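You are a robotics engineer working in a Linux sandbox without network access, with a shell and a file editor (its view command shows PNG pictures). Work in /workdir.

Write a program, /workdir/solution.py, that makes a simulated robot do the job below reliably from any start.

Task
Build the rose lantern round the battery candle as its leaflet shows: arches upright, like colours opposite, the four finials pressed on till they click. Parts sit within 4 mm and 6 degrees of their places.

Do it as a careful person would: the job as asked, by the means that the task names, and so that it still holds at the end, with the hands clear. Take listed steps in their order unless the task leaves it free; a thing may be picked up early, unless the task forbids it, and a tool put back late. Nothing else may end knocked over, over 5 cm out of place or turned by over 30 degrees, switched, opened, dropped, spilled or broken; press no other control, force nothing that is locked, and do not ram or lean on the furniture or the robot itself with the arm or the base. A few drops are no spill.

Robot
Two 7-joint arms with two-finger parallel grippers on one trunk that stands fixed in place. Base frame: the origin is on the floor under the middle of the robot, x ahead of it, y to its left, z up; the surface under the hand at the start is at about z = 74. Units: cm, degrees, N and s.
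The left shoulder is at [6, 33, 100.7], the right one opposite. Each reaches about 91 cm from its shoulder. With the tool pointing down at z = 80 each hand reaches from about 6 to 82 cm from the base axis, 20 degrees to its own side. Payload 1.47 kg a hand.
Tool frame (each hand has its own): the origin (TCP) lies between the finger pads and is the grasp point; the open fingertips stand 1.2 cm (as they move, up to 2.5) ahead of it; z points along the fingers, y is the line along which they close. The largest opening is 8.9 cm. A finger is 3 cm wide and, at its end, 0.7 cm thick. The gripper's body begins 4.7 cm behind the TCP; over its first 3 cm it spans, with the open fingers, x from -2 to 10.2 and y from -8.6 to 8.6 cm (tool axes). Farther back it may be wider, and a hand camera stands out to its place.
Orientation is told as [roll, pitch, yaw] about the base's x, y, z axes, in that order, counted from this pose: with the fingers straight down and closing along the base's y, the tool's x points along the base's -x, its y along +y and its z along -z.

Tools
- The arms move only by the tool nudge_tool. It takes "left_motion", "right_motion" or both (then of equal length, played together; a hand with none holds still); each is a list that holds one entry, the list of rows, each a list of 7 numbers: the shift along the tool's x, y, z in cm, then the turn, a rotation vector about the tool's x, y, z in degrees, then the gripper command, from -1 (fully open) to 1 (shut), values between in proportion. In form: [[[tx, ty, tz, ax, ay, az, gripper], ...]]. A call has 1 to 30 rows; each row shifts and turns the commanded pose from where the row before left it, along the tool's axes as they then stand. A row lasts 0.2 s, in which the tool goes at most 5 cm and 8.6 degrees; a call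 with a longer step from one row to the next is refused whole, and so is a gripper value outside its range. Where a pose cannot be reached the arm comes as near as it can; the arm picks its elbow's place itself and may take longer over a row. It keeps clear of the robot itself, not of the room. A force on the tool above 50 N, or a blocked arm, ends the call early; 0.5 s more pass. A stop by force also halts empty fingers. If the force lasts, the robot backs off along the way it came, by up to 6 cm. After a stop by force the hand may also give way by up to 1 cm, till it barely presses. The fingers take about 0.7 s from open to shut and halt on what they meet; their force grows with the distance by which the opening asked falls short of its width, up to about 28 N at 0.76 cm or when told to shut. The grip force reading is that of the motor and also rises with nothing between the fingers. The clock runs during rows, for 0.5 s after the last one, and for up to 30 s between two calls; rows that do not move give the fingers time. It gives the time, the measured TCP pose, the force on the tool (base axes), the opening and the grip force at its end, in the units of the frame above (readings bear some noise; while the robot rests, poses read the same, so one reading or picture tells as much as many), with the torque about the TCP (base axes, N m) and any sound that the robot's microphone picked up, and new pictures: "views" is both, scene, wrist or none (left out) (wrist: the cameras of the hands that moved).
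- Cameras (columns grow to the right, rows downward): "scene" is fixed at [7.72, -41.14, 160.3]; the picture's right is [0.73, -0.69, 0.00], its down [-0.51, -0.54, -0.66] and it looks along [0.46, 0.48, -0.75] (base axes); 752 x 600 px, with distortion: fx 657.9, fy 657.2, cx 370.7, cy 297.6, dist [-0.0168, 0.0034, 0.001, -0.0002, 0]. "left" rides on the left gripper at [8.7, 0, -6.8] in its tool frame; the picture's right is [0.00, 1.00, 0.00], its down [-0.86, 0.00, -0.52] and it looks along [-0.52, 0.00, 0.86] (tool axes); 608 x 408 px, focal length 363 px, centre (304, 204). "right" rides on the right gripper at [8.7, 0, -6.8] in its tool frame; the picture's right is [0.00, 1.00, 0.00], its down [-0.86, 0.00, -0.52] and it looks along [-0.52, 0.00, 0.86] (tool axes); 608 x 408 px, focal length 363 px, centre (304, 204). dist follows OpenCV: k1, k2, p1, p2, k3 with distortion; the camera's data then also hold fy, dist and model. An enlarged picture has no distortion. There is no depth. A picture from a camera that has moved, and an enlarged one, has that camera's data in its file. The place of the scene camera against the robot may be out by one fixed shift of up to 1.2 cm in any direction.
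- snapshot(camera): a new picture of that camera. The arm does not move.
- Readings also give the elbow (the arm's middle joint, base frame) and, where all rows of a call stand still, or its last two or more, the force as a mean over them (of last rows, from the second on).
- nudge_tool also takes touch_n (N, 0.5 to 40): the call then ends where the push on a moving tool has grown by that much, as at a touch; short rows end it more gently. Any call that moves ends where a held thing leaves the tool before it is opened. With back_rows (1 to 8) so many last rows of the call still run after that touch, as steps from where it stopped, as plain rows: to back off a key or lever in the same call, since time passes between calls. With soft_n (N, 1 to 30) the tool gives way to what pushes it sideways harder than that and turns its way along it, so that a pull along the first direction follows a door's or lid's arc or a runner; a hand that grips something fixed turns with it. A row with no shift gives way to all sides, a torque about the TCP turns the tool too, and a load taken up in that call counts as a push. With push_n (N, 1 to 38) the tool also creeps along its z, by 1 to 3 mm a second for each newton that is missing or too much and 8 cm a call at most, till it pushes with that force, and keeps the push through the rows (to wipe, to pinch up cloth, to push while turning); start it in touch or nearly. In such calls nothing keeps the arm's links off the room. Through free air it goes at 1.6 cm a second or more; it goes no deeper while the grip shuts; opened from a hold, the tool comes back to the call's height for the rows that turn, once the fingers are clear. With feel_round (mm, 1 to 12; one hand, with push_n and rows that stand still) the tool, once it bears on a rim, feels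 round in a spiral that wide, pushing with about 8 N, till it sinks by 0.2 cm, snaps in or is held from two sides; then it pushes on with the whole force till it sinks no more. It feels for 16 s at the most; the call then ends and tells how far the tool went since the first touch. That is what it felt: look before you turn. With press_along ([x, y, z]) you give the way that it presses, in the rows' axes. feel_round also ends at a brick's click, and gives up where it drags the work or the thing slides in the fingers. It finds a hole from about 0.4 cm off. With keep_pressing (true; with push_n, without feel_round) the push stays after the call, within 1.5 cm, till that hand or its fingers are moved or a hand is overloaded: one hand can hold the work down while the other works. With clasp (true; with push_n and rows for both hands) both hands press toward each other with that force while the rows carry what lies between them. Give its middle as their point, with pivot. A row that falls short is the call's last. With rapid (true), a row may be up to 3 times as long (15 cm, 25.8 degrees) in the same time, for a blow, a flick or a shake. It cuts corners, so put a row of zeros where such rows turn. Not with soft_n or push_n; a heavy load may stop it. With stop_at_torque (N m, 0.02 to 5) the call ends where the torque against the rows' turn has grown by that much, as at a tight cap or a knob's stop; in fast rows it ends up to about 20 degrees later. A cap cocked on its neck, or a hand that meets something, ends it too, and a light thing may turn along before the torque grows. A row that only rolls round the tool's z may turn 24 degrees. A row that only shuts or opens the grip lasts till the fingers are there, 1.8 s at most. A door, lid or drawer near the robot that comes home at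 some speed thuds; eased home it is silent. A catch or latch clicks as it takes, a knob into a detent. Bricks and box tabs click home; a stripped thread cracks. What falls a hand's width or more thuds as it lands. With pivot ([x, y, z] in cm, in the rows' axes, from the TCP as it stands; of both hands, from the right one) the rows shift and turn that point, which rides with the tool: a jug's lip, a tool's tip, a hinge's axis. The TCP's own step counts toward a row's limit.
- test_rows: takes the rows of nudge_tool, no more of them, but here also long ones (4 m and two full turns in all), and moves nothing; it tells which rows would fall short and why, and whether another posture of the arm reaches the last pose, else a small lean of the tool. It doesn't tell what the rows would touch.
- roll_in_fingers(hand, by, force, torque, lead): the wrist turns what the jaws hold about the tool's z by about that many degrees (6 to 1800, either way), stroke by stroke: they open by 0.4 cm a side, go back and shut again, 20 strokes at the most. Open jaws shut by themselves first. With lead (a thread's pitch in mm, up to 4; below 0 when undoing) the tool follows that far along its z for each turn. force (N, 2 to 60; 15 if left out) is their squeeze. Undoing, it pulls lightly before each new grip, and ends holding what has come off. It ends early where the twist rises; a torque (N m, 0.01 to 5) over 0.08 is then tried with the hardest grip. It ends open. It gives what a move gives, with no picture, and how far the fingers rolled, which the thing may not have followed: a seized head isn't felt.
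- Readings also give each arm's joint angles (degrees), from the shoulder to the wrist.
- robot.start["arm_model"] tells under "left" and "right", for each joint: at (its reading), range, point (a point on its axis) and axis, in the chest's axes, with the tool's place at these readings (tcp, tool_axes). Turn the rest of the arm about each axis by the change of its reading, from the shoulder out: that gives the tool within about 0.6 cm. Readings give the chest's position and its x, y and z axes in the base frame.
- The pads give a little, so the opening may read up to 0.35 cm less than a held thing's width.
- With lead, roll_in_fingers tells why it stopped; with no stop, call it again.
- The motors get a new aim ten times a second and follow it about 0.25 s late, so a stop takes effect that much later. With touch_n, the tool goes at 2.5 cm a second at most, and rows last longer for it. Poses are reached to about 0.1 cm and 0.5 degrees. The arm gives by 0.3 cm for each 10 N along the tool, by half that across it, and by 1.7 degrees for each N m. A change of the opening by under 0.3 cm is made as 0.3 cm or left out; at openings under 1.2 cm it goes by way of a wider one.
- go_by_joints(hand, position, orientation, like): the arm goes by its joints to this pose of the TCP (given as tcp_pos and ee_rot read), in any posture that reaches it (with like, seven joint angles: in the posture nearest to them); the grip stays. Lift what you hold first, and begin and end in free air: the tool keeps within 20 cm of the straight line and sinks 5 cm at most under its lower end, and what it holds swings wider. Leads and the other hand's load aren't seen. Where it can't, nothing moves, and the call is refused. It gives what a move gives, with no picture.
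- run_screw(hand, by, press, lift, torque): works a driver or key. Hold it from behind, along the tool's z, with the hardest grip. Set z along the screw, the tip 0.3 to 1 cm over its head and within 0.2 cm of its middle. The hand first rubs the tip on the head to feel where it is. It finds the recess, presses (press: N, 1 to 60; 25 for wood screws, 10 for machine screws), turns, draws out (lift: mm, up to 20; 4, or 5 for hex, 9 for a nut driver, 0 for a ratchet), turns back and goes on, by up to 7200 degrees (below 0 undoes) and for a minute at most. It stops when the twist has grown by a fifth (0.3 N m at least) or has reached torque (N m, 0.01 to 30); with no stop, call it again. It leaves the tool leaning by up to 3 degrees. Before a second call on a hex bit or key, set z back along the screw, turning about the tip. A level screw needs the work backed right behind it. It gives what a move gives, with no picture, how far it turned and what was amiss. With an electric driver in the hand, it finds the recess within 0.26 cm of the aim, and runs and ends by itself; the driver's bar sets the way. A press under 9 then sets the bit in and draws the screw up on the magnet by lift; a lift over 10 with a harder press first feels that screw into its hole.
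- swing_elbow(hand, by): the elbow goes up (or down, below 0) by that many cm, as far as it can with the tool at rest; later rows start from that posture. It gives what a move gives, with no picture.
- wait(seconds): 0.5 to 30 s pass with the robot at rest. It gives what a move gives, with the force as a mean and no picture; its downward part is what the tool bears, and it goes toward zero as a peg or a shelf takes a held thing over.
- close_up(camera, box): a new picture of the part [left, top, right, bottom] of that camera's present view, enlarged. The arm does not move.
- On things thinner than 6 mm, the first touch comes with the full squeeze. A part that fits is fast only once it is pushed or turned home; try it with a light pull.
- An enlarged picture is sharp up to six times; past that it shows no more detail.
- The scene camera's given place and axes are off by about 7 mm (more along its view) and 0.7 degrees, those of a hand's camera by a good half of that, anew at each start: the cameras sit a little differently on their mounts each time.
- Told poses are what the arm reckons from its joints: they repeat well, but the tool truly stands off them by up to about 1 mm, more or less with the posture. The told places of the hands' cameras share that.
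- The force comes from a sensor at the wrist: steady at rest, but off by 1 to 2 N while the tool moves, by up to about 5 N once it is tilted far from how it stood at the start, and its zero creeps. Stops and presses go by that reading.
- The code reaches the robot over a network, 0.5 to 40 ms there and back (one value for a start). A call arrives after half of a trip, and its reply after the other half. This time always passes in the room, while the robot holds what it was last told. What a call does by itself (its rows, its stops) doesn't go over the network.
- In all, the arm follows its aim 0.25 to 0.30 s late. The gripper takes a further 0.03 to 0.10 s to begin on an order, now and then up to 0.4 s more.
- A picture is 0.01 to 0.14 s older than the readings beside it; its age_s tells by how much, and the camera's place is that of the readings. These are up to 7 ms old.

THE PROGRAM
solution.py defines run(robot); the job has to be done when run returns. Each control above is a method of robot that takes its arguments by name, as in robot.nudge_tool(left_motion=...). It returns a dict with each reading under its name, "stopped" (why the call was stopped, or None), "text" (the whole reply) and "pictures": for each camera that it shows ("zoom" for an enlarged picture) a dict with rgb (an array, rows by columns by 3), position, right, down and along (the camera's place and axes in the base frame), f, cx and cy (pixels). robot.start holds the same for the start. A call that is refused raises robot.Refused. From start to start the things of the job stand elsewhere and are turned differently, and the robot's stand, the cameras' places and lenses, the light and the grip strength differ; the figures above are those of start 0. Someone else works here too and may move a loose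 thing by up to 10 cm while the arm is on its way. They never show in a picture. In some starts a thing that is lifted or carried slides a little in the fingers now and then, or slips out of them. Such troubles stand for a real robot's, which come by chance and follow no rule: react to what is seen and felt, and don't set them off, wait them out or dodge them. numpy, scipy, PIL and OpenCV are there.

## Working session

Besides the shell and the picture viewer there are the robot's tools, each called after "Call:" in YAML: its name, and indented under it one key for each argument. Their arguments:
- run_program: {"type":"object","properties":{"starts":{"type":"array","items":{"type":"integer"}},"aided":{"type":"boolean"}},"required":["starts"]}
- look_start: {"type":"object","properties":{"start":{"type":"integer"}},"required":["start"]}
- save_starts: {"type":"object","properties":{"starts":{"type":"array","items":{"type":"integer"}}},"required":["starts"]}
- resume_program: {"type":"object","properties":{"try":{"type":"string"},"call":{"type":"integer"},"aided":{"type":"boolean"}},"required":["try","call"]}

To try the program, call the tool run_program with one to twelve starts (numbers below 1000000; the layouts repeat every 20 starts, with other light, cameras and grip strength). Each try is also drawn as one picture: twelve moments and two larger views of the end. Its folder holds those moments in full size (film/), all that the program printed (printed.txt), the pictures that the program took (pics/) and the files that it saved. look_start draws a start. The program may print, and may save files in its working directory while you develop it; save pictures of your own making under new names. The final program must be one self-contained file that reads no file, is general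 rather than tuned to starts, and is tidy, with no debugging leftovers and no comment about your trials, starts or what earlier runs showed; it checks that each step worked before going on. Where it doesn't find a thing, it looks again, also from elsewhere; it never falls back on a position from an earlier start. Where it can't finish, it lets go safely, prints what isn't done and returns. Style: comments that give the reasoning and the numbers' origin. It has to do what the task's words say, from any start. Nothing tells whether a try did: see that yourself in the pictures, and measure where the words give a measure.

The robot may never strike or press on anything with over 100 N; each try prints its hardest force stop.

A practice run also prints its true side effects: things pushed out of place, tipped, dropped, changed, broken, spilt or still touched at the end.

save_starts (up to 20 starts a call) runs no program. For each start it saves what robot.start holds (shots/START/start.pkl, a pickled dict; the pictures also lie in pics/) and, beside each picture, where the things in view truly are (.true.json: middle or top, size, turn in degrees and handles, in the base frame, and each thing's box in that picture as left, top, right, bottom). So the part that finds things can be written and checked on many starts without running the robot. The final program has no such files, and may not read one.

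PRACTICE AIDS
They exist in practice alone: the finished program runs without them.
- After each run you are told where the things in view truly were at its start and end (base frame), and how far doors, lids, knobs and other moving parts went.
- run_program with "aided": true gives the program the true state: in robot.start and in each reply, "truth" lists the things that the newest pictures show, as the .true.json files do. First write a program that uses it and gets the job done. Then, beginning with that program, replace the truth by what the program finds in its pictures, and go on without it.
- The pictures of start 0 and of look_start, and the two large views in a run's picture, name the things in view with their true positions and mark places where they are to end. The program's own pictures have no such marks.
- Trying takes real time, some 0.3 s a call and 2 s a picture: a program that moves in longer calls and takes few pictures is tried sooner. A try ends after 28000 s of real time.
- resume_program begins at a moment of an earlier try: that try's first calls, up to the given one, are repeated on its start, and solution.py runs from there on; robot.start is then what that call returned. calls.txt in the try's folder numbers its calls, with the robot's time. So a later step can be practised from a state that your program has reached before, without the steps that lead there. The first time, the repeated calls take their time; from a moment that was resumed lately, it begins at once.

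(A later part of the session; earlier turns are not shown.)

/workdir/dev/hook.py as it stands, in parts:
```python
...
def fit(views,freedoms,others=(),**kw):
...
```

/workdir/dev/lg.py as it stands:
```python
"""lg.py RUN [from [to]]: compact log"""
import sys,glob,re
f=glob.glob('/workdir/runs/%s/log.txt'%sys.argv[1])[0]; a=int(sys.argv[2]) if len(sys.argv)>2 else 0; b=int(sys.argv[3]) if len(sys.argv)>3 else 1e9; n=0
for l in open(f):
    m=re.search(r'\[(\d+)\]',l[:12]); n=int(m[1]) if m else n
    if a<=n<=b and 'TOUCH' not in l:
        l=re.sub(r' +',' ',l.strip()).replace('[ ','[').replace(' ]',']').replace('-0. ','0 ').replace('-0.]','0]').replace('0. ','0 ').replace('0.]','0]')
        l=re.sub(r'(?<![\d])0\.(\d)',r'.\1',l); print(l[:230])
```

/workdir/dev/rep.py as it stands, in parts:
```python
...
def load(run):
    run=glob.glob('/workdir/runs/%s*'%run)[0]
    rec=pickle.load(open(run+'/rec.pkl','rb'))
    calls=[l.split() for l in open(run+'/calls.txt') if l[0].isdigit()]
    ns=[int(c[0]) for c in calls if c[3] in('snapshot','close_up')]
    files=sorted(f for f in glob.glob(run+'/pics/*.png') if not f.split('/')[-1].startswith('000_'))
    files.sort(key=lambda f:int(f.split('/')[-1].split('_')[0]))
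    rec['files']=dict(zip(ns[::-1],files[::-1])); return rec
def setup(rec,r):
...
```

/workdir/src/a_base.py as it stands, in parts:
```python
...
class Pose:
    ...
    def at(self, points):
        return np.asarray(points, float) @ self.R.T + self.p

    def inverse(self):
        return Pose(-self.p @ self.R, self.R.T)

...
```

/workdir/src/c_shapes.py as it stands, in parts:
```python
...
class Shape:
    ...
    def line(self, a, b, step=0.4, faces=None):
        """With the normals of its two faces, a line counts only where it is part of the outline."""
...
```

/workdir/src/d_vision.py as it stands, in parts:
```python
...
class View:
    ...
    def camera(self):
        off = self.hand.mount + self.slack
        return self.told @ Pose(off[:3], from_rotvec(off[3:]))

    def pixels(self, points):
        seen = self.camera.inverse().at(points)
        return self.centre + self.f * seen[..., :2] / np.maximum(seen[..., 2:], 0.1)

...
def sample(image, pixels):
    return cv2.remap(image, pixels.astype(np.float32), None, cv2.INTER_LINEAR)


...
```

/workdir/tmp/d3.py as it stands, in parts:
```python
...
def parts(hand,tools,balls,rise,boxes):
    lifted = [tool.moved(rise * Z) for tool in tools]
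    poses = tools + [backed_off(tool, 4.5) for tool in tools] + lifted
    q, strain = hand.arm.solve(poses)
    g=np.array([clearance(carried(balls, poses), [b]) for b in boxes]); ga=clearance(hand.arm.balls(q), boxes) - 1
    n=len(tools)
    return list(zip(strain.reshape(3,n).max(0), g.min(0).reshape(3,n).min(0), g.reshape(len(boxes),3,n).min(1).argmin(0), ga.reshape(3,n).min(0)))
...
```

```bash
cd /workdir && python dev/lg.py 027_start24 86 270 | cut -c1-200; cat runs/027_start24/printed.txt | head -20
```

```text
[87] fit plinth 96/94 [-.03 -.03 .02] [0 0 .2] | post 96 [.01 .03 -.03] [0 .2 -.3]
mounted post share .97 [.04 -.01 -.05] [0 .2 -.5] False
== [87] t=156.1 add post
pick left post(65.0,17.0,74.6|0) tool yaw -180 tilt 0
[91] fit post 93 [.09 .01 0] [0 0 .5]
[98] fit plinth 89/67/37 [-.02 -.01 -.05] [0 -.1 0] | post 83 [0 0 -.01] [.1 .3 0]
[98] fit plinth 89/67/37 [-.02 -.01 -.04] [0 -.1 0] | post 83 [0 0 -.01] [0 .3 0]
[101] at [.02 -.02 .02] rot [-.1 .2 -.2] F [0 .1 .1] w 1.6
[104] fit plinth 90/69/68 [-.01 .03 -.06] [0 0 0] | post 97 [-.03 -.01 -.01] [-.1 .2 -.1]
mounted post share .97 [-.04 .02 .04] [0 .2 -.1] False
== [104] t=186.2 add post
pick left post(55.0,17.0,74.6|0) tool yaw -180 tilt 0
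[108] fit post 96 [.06 .01 0] [-.1 0 .4]
[113] go_by_joints stopped (left hand): the held thing left the tool; the commanded pose is now the measured one
[113] trouble in travel: the post slipped out of the fingers
Looking again: the post slipped out of the fingers.
[130] found plinth(66.9,2.3,76.4|23) post(70.0,17.0,74.6|1) post(55.6,16.0,74.7|-3) red panel(65.0,27.0,74.6|-269) red panel(55.0,27.0,74.6|-269) green panel(70.0,27.1,74.6|-269) green panel(60.0,27.0
== [130] t=225.4 add post
pick left post(70.0,17.0,74.6|1) tool yaw -178 tilt 0
[135] fit post 96 [.05 .01 0] [-.1 0 -1.1]
[142] fit plinth 85/92/37/92 [.02 .08 -.06] [-.1 -.1 .2] | post 85 [.01 .03 .02] [-.1 -.1 .1]
[145] at [-.03 -.04 .14] rot [0 .1 -.1] F [-.2 .2 .5] w 1.6
[148] fit plinth 82/94/73/87 [-.02 -.04 -.05] [0 0 .2] | post 96 [-.04 .05 .01] [-.1 .1 -.3]
mounted post share .97 [.02 .06 .06] [0 .2 -.6] False
== [148] t=272.1 add post
pick left post(55.6,16.0,74.7|-3) tool yaw -183 tilt 15
[152] fit post 66 [.03 .13 0] [-.1 0 -2.]
[159] fit plinth 70/90/77/25/86 [.01 0 -.04] [0 0 -.5] | post 57 [-.01 .03 -.01] [.1 -.1 .1]
[159] fit plinth 89/52/84/45/89 [-.01 .04 0] [.1 -.1 -.4] | post 67 [.16 .04 -.16] [.1 -3. .1]
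[161] fit plinth 96/55/80/46/90 [-.01 -.01 .01] [.2 -.1 0] | post 76 [.01 .01 -.01] [0 0 0]
[161] fit plinth 96/55/80/46/90 [-.01 -.01 .02] [.2 -.1 0] | post 74 [.1 0 -.07] [0 -.3 0]
[164] at [.05 0 .58] rot [0 .1 .1] F [0 .1 .5] w 1.6
[168] fit plinth 94/72/95/95/95 [-.01 -.02 .01] [.2 -.1 0] | post 60 [0 .02 0] [0 1.9 0]
[168] fit plinth 93/72/95/95/93 [-.01 -.02 .01] [.1 -.1 .1] | post 62 [-.05 .02 .11] [0 2.2 0]
[171] fit plinth 96/70/92/95/97 [-.01 -.01 0] [.1 -.1 0] | post 60 [-.01 0 0] [0 .3 -.1]
[171] fit plinth 93/91/92/95/92 [.01 -.02 -.05] [.1 0 0] | post 94 [.25 0 -.98] [0 .3 -.1]
[174] fit plinth 95/76/94/93/92 [-.02 0 -.01] [.1 -.1 0] | post 93 [-.02 .01 -.04] [.1 .2 -.1]
[177] at [-.02 .04 .08] rot [-.1 -.3 -.2] F [.1 -.1 .5] w 1.6
[180] fit plinth 83/93/86/89/79 [.01 0 -.11] [.1 -.1 .3] | post 95 [.03 -.01 -.05] [0 -.1 -.3]
mounted post share .96 [0 .02 .05] [.1 0 -.6] False
== [180] t=324.5 add red panel
pick left red panel(55.0,27.0,74.6|-269) tool yaw -269 tilt 0
[186] fit red panel 95 [.02 .02 0] [2.3 0 .1]
[195] fit plinth 96/95/91/97/95/97 [.02 -.02 .02] [.1 -.1 -.3] | red panel 80 [-.1 .01 .04] [.1 -.3 .2]
[195] fit plinth 96/95/90/97/95/97 [.01 -.03 0] [.1 -.1 -.3] | red panel 79 [-.1 .01 .08] [.1 -.3 .2]
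[198] at [.04 -.01 1.29] rot [-.2 -.1 0] F [0 -.1 .3] w .2
[202] fit plinth 95/95/88/91/95/96 [.02 -.01 .01] [0 0 0] | red panel 76 [.02 -.01 .03] [0 0 0]
[202] fit plinth 95/95/87/92/95/95 [.02 -.02 -.01] [0 0 0] | red panel 77 [.02 -.01 .07] [.1 0 .1]
[205] at [.07 -.02 1.28] rot [-.2 -.2 0] F [.1 -.1 .3] w .2
[209] fit plinth 95/94/89/92/95/96 [0 0 0] [.1 0 0] | red panel 77 [0 -.01 0] [0 0 0]
[209] fit plinth 95/94/89/92/95/96 [0 0 0] [.1 0 0] | red panel 77 [0 -.01 .01] [0 0 0]
[213] trouble in mount: the left hand doesn't reach so far
== [213] t=406.8 add red panel
[219] fit plinth 10/2/3/11/3/0 [-.05 .01 0] [0 0 -.2] | red panel 70 [.01 0 .02] [-.1 .2 -.2]
[219] fit plinth 10/4/4/8/4/0 [-.09 .15 .01] [0 0 .7] | red panel 74 [.05 0 .36] [-.1 .3 .1]
[219] trouble in mount: the lantern isn't where it was seen
Looking again: the lantern isn't where it was seen.
[223] go_by_joints stopped (left hand): the held thing left the tool; the commanded pose is now the measured one {'heard': 'thud'}
[223] trouble in travel: the red panel slipped out of the fingers
Looking again: the red panel slipped out of the fingers.
[238] found plinth(62.9,4.1,76.4|24) red panel(64.9,27.0,74.7|-269) green panel(59.9,26.9,74.6|-269) green panel(69.9,27.0,74.6|-269) crown(67.0,-16.7,75.2|0) finial(57.6,-22.6,74.4|0) finial(56.2,-13
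== [238] t=450.7 add red panel
pick left red panel(64.9,27.0,74.7|-269) tool yaw -269 tilt 0
[243] fit red panel 94 [-.01 .01 0] [2.8 0 .2]
[247] nudge_tool stopped in row 6 (left hand): the held thing left the tool; the commanded pose is now the measured one {'heard': 'thud'}
[247] trouble in travel: the red panel slipped out of the fingers
Looking again: the red panel slipped out of the fingers.
[262] found plinth(62.9,4.1,76.4|24) red panel(69.9,26.9,74.6|-269) green panel(59.9,26.9,74.7|-269) green panel(70.0,27.1,74.6|89) crown(67.0,-16.7,75.2|0) finial(57.6,-22.8,74.4|0) finial(39.8,-8.8,
== [262] t=503.0 add red panel
pick left red panel(69.9,26.9,74.6|-269) tool yaw -269 tilt 0
[267] fit red panel 38 [-.03 -.17 0] [-.9 0 .1]
[267] trouble in pick: the red panel isn't where it was seen
Looking again: the red panel isn't where it was seen.
Not done: red panel, red panel, green panel, green panel, crown, finial, finial, finial, finial
cpu 108 s
[113] Looking again: the post slipped out of the fingers.
[219] Looking again: the lantern isn't where it was seen.
[223] Looking again: the red panel slipped out of the fingers.
[247] Looking again: the red panel slipped out of the fingers.
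[267] Looking again: the red panel isn't where it was seen.
[267] Not done: red panel, red panel, green panel, green panel, crown, finial, finial, finial, finial
[267] cpu 108 s
```

View /workdir/runs/027_start24/film.png

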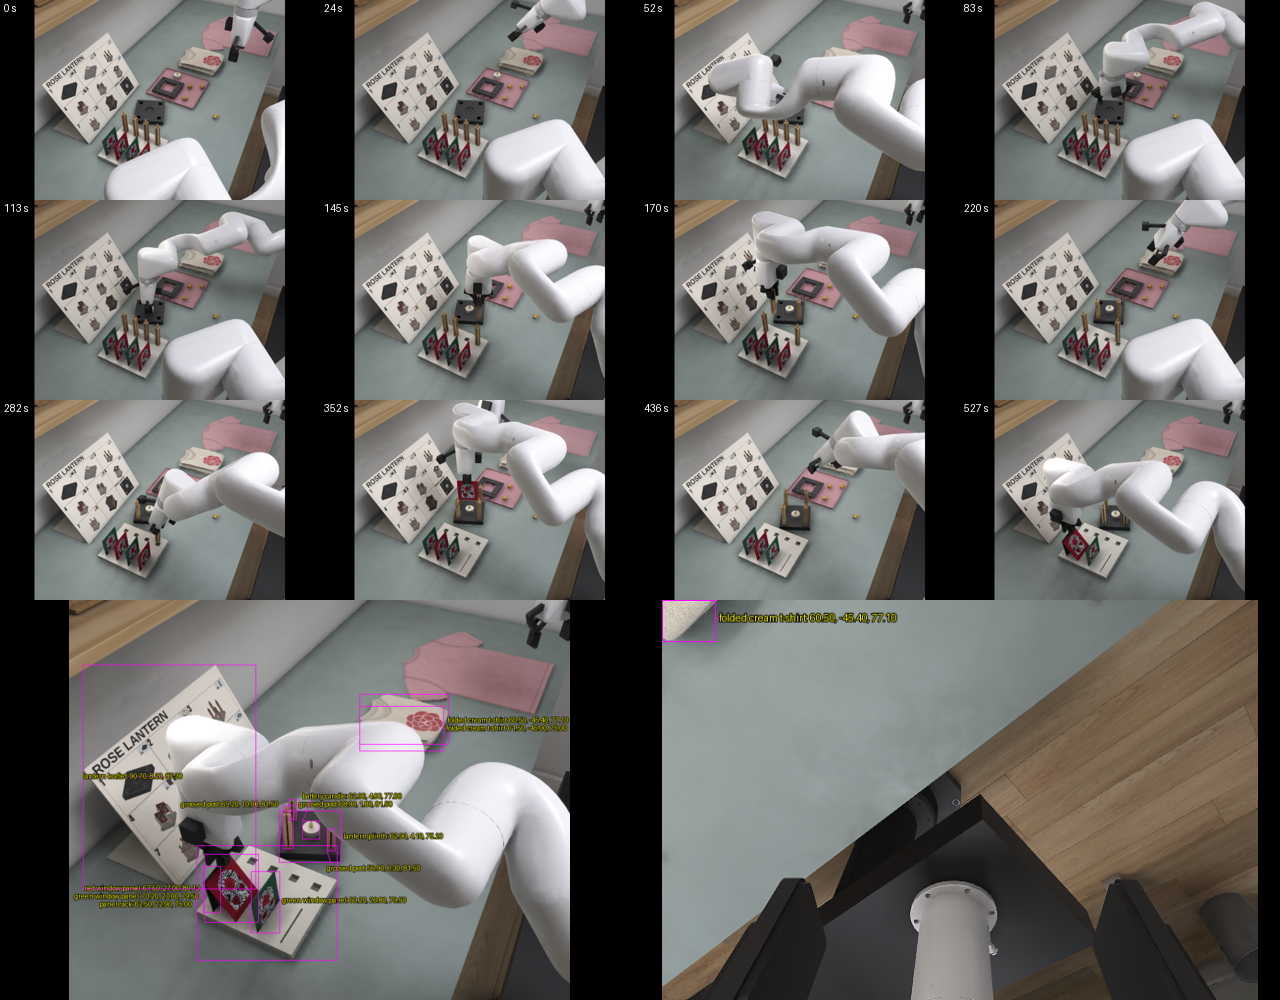

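```bash
cd /workdir && awk '$1>=186 && $1<=223' runs/027_start24/calls.txt | cut -c1-100 | tr '\n' ';'; grep -n "^   \[\(19[6-9]\|20[0-9]\|21[0-9]\)\] \(nudge\|go_\)" runs/027_start24/log.txt | cut -c1-200; ls runs/027_start24/film; python dev/rep.py 027_start24 195 209 219
```

```text
186 335.1 s close_up;187 337.9 s nudge_tool;188 338.9 s nudge_tool;189 340.7 s nudge_tool;190 343.3 s nudge_tool;191 346.4 s go_by_joints;192 347.7 s nudge_tool;193 351.7 s go_by_joints;194 351.8 s snapshot;195 351.8 s close_up;196 355.1 s nudge_tool;197 358.6 s nudge_tool;198 365.5 s nudge_tool;199 370.5 s nudge_tool;200 372.3 s nudge_tool;201 372.3 s snapshot;202 372.3 s close_up;203 375.4 s nudge_tool;204 378.9 s nudge_tool;205 385.8 s nudge_tool;206 390.9 s nudge_tool;207 392.0 s nudge_tool;208 392.0 s snapshot;209 392.0 s close_up;210 395.8 s nudge_tool;211 399.4 s nudge_tool;212 406.0 s nudge_tool;213 406.8 s nudge_tool;214 410.0 s go_by_joints;215 412.9 s nudge_tool;216 415.4 s nudge_tool;217 418.7 s go_by_joints;218 418.7 s snapshot;219 418.7 s close_up;220 422.8 s nudge_tool;221 426.2 s go_by_joints;222 428.3 s nudge_tool;223 430.0 s go_by_joints;75:   [198] nudge_tool stopped in row 30 (left hand): TOUCH 
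79:   [205] nudge_tool stopped in row 30 (left hand): TOUCH 
00_0s.png
01_24s.png
02_52s.png
03_83s.png
04_113s.png
05_145s.png
06_170s.png
07_220s.png
08_282s.png
09_352s.png
10_436s.png
11_527s.png
[195] plinth 96/95/91/97/95/97 [ 0.02 -0.02  0.02] [ 0.1 -0.1 -0.3] | red panel 80 [-0.1   0.01  0.04] [ 0.1 -0.3  0.2]
[195] plinth 96/95/90/97/95/97 [ 0.01 -0.03  0.  ] [ 0.1 -0.1 -0.3] | red panel 79 [-0.1   0.01  0.08] [ 0.1 -0.3  0.2]
[209] plinth 95/94/89/92/95/96 [-0. -0. -0.] [ 0.1 -0.   0. ] | red panel 77 [-0.   -0.01  0.  ] [0. 0. 0.]
[209] plinth 95/94/89/92/95/96 [-0. -0. -0.] [ 0.1 -0.   0. ] | red panel 77 [ 0.   -0.01  0.01] [0. 0. 0.]
[219] plinth 10/2/3/11/3/0 [-0.05  0.01 -0.  ] [ 0.   0.  -0.2] | red panel 70 [0.01 0.   0.02] [-0.1  0.2 -0.2]
[219] plinth 10/4/4/8/4/0 [-0.09  0.15  0.01] [ 0.  -0.   0.7] | red panel 74 [0.05 0.   0.36] [-0.1  0.3  0.1]
```

View /workdir/tmp/a.png

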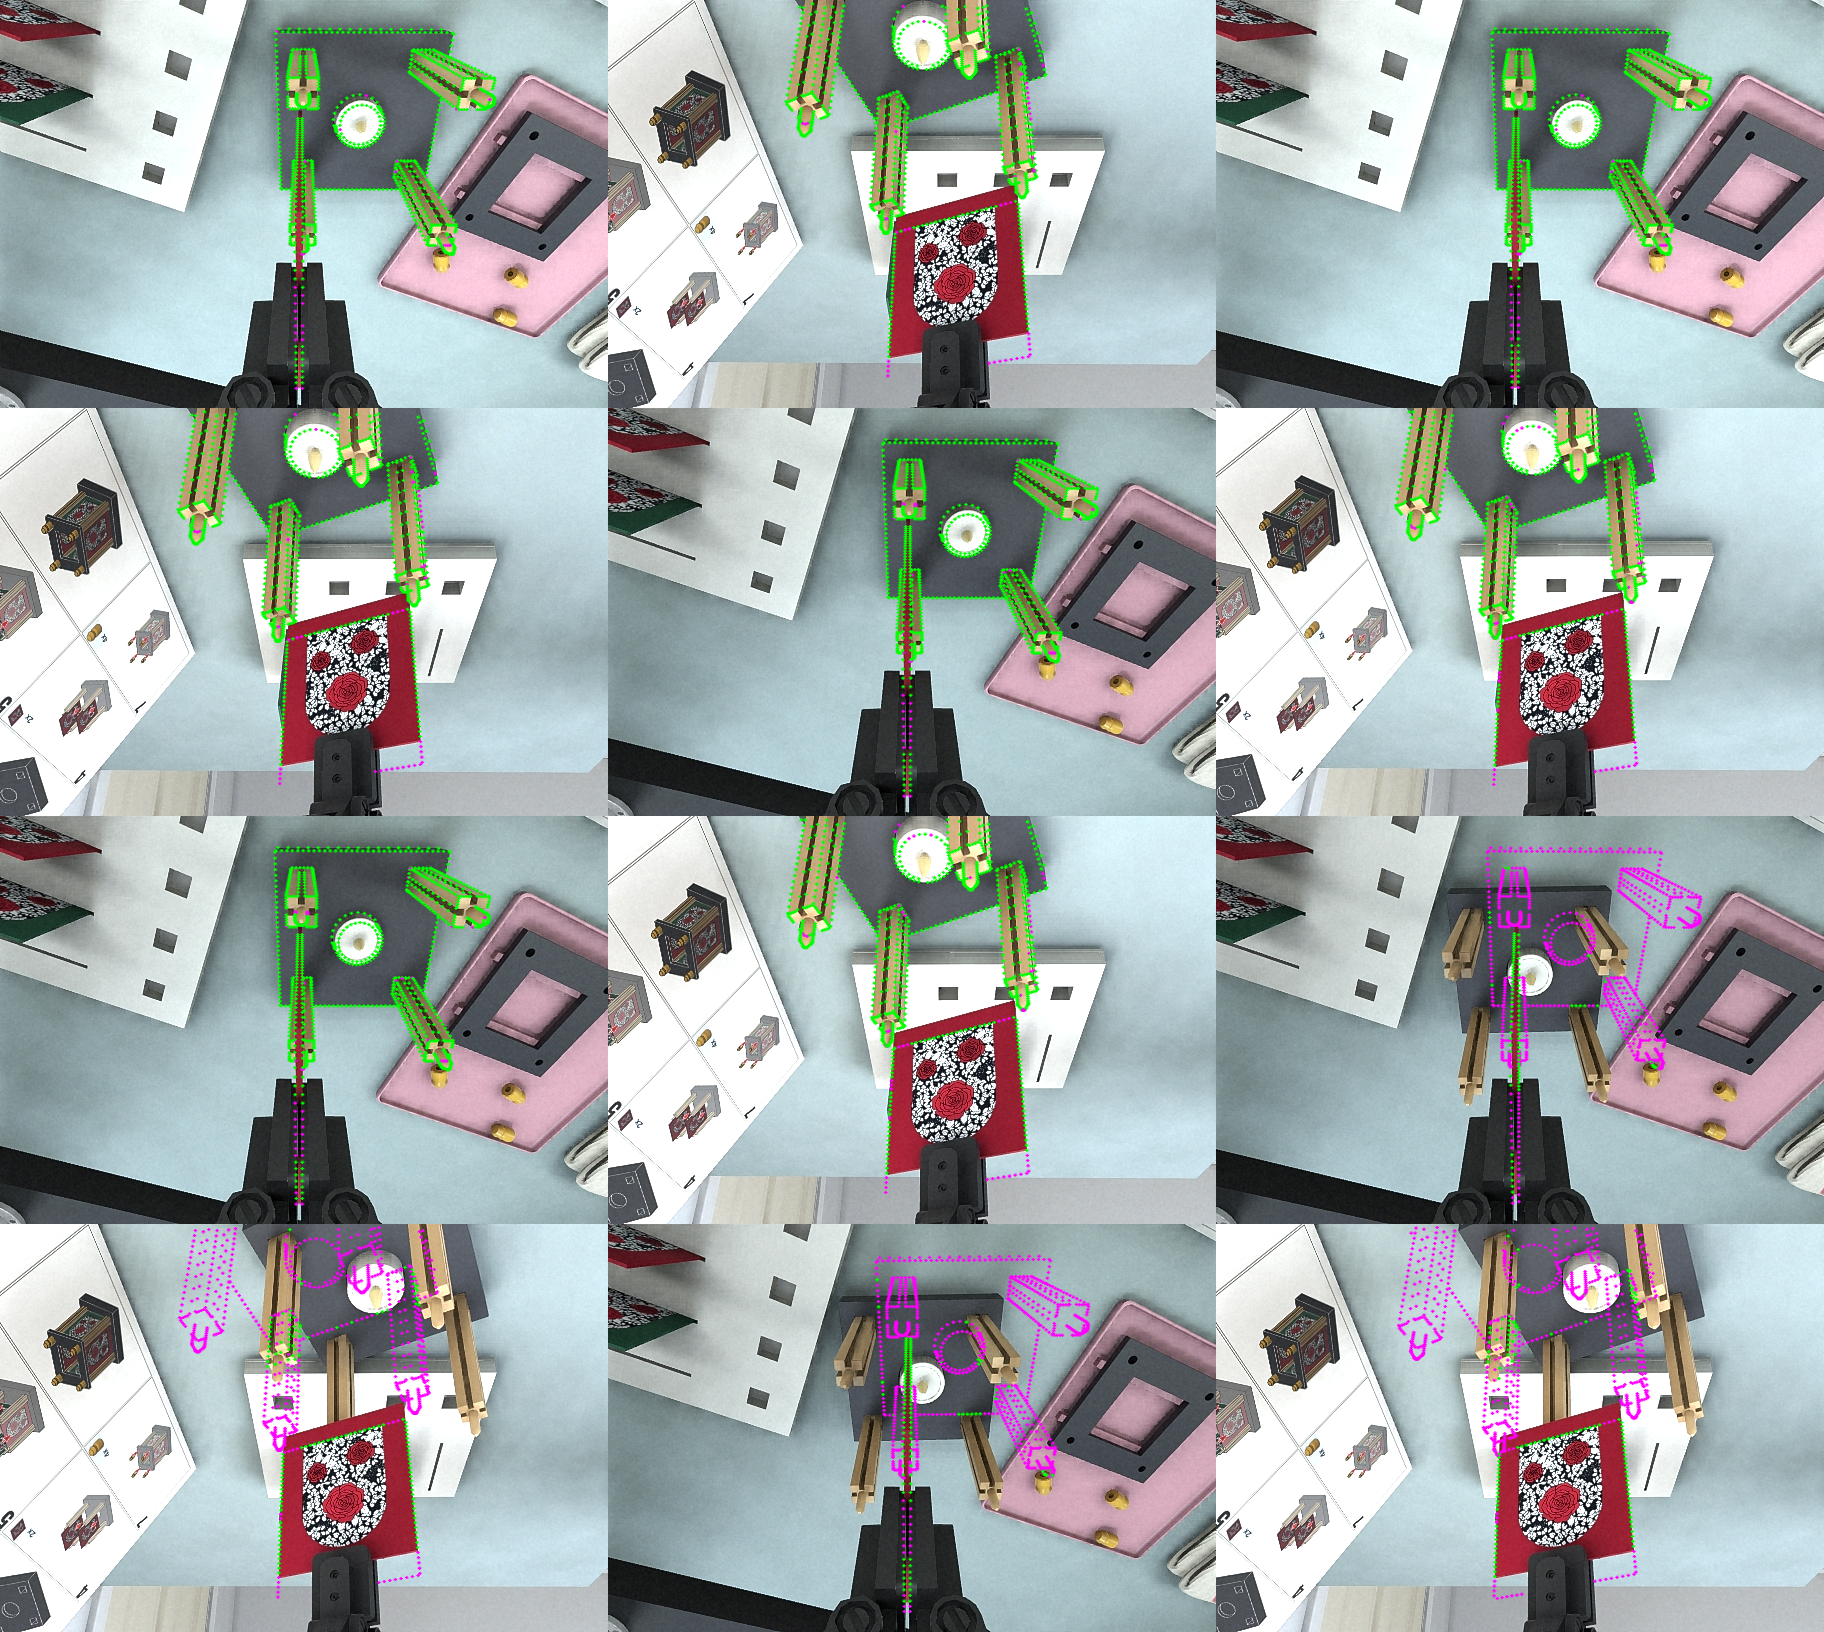

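```bash
cd /workdir && python dev/lg.py 027_start23 165 330 | cut -c1-170 | uniq -w 12 | head -70; awk '$1>=210 && $1<=214' runs/027_start24/calls.txt
```

```text
[172] fit plinth 94/59/95/93/95/92 [-.04 -.06 -.03] [-.1 0 -.1] | red panel 93 [-.03 -.02 -.05] [0 -.1 .1]
[177] at [.03 -.12 .07] rot [-.1 -.1 0] F [-.1 .8 .3] w .2
[180] fit plinth 96/86/94/92/95/95 [.01 -.01 -.03] [0 -.1 .1] | red panel 81 [0 -.01 0] [.2 0 .1]
mounted red panel share .81 [-.01 -.01 .03] [.2 .1 0] False
== [180] t=327.8 add red panel
pick left red panel(56.1,22.4,74.5|85) tool yaw 85 tilt 0
[184] fit red panel 86 [-.05 .03 0] [2.2 0 .2]
[192] fit plinth 93/81/89/87/89/91/68 [.02 .02 -.08] [-.1 -.1 .1] | red panel 93 [-.02 -.02 .01] [0 0 -.3]
[197] at [.09 -.02 .05] rot [0 -.1 .1] F [0 .5 .3] w .2
[200] fit plinth 90/81/85/91/80/92/90 [-.03 -.01 -.07] [-.1 -.1 0] | red panel 81 [0 -.04 0] [0 0 0]
mounted red panel share .82 [.03 -.03 .06] [.2 0 -.1] False
== [200] t=369.8 add green panel
pick left green panel(61.1,22.0,74.5|85) tool yaw 85 tilt 0
[204] fit green panel 86 [-.03 .05 0] [2.2 0 .1]
[213] fit plinth 74/86/90/90/88/85/93/68 [-.01 -.03 -.09] [-.1 -.1 -.2] | green panel 62 [.04 .01 -.05] [-.2 .1 0]
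[216] at [0 .03 1.29] rot [0 -.1 -.3] F [.4 .5 .4] w .2
[220] fit plinth 82/82/85/93/89/86/93/78 [0 .01 -.06] [0 -.1 0] | green panel 66 [.04 0 -.03] [-.1 0 0]
[223] at [.03 0 1.28] rot [-.2 -.1 .2] F [.3 .7 .1] w .2
[227] fit plinth 72/81/88/95/87/84/92/81 [.01 -.02 -.06] [-.1 0 0] | green panel 73 [-.01 0 -.02] [0 0 0]
[230] at [.02 -.02 1.31] rot [-.1 0 .2] F [.2 1.1 .5] w .2
[231] trouble in mount: the green panel doesn't go in
Looking again: the green panel doesn't go in.
[242] found plinth(58.3,-3.7,76.4|70) crown(67.4,-22.0,75.3|0) finial(70.9,-34.0,74.4|0) finial(52.6,-20.9,74.4|0) finial(55.4,-34.0,74.4|0) finial(43.6,-15.7,74.0|0)
== [242] t=472.5 add green panel
[248] fit plinth 63/74/36/82/76/43/92/47 [.02 .41 .04] [.1 -.1 .9] | green panel 66 [.17 -.02 0] [0 .7 -.1]
[251] fit plinth 83/88/89/90/84/88/93/80 [0 .13 -.07] [-.1 0 .1] | green panel 69 [-.16 0 .01] [-.1 .1 .1]
[254] at [-.08 .05 1.39] rot [0 0 .3] F [.4 .6 .4] w .2
[258] fit plinth 86/73/87/91/86/87/89/84 [-.01 .01 -.02] [-.1 0 .2] | green panel 69 [.01 0 .02] [-.1 0 0]
[261] at [-.05 .07 1.31] rot [-.1 0 .1] F [.2 .8 .1] w .2
[265] fit plinth 80/68/90/92/85/81/88/81 [.01 .03 -.03] [-.1 0 .2] | green panel 68 [0 .01 0] [0 .1 0]
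[268] at [-.05 .04 1.33] rot [-.1 -.1 -.1] F [.6 .5 0] w .2
[269] trouble in mount: the green panel doesn't go in
Looking again: the green panel doesn't go in.
[279] found plinth(57.9,-3.5,76.4|71) crown(67.3,-21.9,75.3|0) finial(70.7,-33.8,74.4|0) finial(55.2,-34.1,74.4|0) finial(52.5,-20.9,74.4|0) finial(43.5,-15.5,74.0|0)
== [279] t=577.0 add green panel
[285] fit plinth 90/88/90/89/88/88/92/81 [-.04 .2 -.02] [-.1 0 .2] | green panel 74 [.01 -.01 -.01] [.1 -.1 0]
[288] at [-.02 .08 1.32] rot [.2 -.2 0] F [.3 .1 .1] w .2
[292] fit plinth 85/75/89/90/85/86/91/78 [0 0 -.04] [-.1 0 0] | green panel 71 [0 0 .01] [-.1 0 0]
[295] nudge_tool stopped in row 18 (left hand): the held thing left the tool; the commanded pose is now the measured one
[295] trouble in mount: the green panel slipped out of the fingers
Looking again: the green panel slipped out of the fingers.
[312] found plinth(57.8,-3.5,76.4|71) green panel(71.0,21.2,74.5|85) crown(67.2,-21.9,75.3|0) finial(70.8,-34.1,74.4|0) finial(43.5,-15.7,74.0|0) finial(52.6,-20.8,74.4|0
== [312] t=661.3 add green panel
pick left green panel(71.0,21.2,74.5|85) tool yaw 85 tilt 0
[317] fit green panel 86 [-.03 .04 0] [2.2 0 0]
[322] go_by_joints stopped (left hand): the held thing left the tool; the commanded pose is now the measured one {'heard': 'thud'}
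[322] trouble in travel: the green panel slipped out of the fingers
Looking again: the green panel slipped out of the fingers.
210 395.8 s nudge_tool
211 399.4 s nudge_tool
212 406.0 s nudge_tool
213 406.8 s nudge_tool
214 410.0 s go_by_joints
```

```bash
cd /workdir && cat dev/off.py dev/data.py | head -60; cat > tmp/d7.py <<'E'
import sys; sys.path.insert(0,'dev')
from rep import *
ims=[]
for run,n in (('027_start23',192),('027_start20',None),('027_start25',None)):
    rec=load(run)
    for r in rec['fits']:
        if len(r['views'])==2 and 'panel' in r['free'][1]['parts'][0][0] and (r['n']==n or n is None and 'green' in r['free'][1]['parts'][0][0]):
            views,fr,o=setup(rec,r); fit(views,fr,o,**r['kw']); p=fr[1].parts[0].pose
            x,z=np.meshgrid(np.arange(-4.5,4.5,.02),np.arange(10.4,-.5,-.02)); s=np.sign(p.inverse().at(views[1].camera.p)[1])*.1
            im=sample(views[1].rgb,views[1].pixels(p.at(np.stack([x,0*x+s,z],-1)))).clip(0,255).astype(np.uint8).copy()
            for k in range(-4,5): cv2.line(im,(int((k+4.5)*50),0),(int((k+4.5)*50),545),(255,255,0),1)
            for k in range(0,11): cv2.line(im,(0,int((10.4-k)*50)),(450,int((10.4-k)*50)),(255,255,0),1)
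            ims.append(im); break
cv2.imwrite('tmp/a.png',np.hstack(ims)[...,::-1])
E
python tmp/d7.py; ls runs/027_start23/pics | tail -8; ls runs/027_start24/pics | tail -16
```

```text
import sys; sys.path.insert(0,'/workdir/dev')
from data import *
exec(''.join(open('/workdir/src/'+f).read() for f in ('a_base.py','c_shapes.py','d_vision.py')))
class FH:
    def __init__(s,side): s.side=side; s.mount=np.zeros(6); s.balance=np.ones(3); s.opening=8.89; s.pose=None
def mkview(p,h,opening=8.89):
    u,_,v=np.linalg.svd(np.stack([p['right'],p['down'],p['along']],1)); ua,_,va=np.linalg.svd(CAMERA_AXES)
    h.pose=Pose(p['position'],u@v)@Pose(CAMERA_AT,ua@va).inverse(); h.opening=opening
    return View(p,h,[h])
def sviews(k):
    S=survey(k); out=[]
    g=np.stack(np.meshgrid(np.arange(32,45.),np.arange(-30,30.),[74.]),-1).reshape(-1,3)
    for s in S:
        h=FH(s); vs=[mkview(p,h) for p in S[s]]
        h.balance=np.array([135,150,150])/np.median(np.vstack([sample(v.rgb,v.pixels(g[v.shows(g)])[None])[0] for v in vs if v.shows(g).any()]),0)
        out+=vs
    return out
def draw(view,parts,others=(),scale=1):
    im=np.clip(view.rgb*1.25,0,255).astype(np.uint8); im=cv2.resize(im,None,fx=scale,fy=scale,interpolation=cv2.INTER_CUBIC)
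    boxes=[b for p in {*parts,*others} for b in p.boxes(True)]
    for p in parts:
        e=Edges(view,p,Freedom([p],[1]*3,[1]*3),boxes,.1)
        if not e.count: continue
        off,m=e.nearest(); ok=(np.abs(off)<.6+.035*e.scale)&(m>.3)
        for uv,o in zip(e.at,ok): cv2.circle(im,tuple(np.rint(((uv+.5)*scale-.5)*16).astype(int)),16,(0,255,0) if o else (255,0,255),-1,cv2.LINE_AA,4)
    return im
def sheet(ims,cols,out='/workdir/tmp/a.png'):
    ims=list(ims)+[ims[0]*0]*(-len(ims)%cols)
    Image.fromarray(np.vstack([np.hstack(ims[i:i+cols]) for i in range(0,len(ims),cols)])).save(out)
import json,glob,numpy as np
from PIL import Image
def pic(f):
    d=json.load(open(f[:-4]+'.json')); d['rgb']=np.array(Image.open(f).convert('RGB')); d['file']=f; return d
def survey(k):
    r=glob.glob('/workdir/runs/00[89]_start%d'%k)[0]
    return {s:[pic(f) for f in sorted(glob.glob(r+'/pics/*_%s.png'%s))[1:]] for s in('left','right')}
def truth(k):
    out={}
    for f in glob.glob('/workdir/shots/%d/pics/*.true.json'%k):
        for t in json.load(open(f))['things']: out[(t['name'],tuple(t['centre']))]=t
    return list(out.values())
def px(p,P):
    R=np.stack([p['right'],p['down'],p['along']],1); C=(np.array(P)-p['position'])@R
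    return np.array([p['cx'],p['cy']])-.5+p['f']*C[...,:2]/C[...,2:]
378_left.json
378_left.png
381_right.json
381_right.png
383_right.json
383_right.png
386_right.json
386_right.png
283_zoom.json
283_zoom.png
291_left.json
291_left.png
294_left.json
294_left.png
296_left.json
296_left.png
299_right.json
299_right.png
301_right.json
301_right.png
303_right.json
303_right.png
309_zoom.json
309_zoom.png
```

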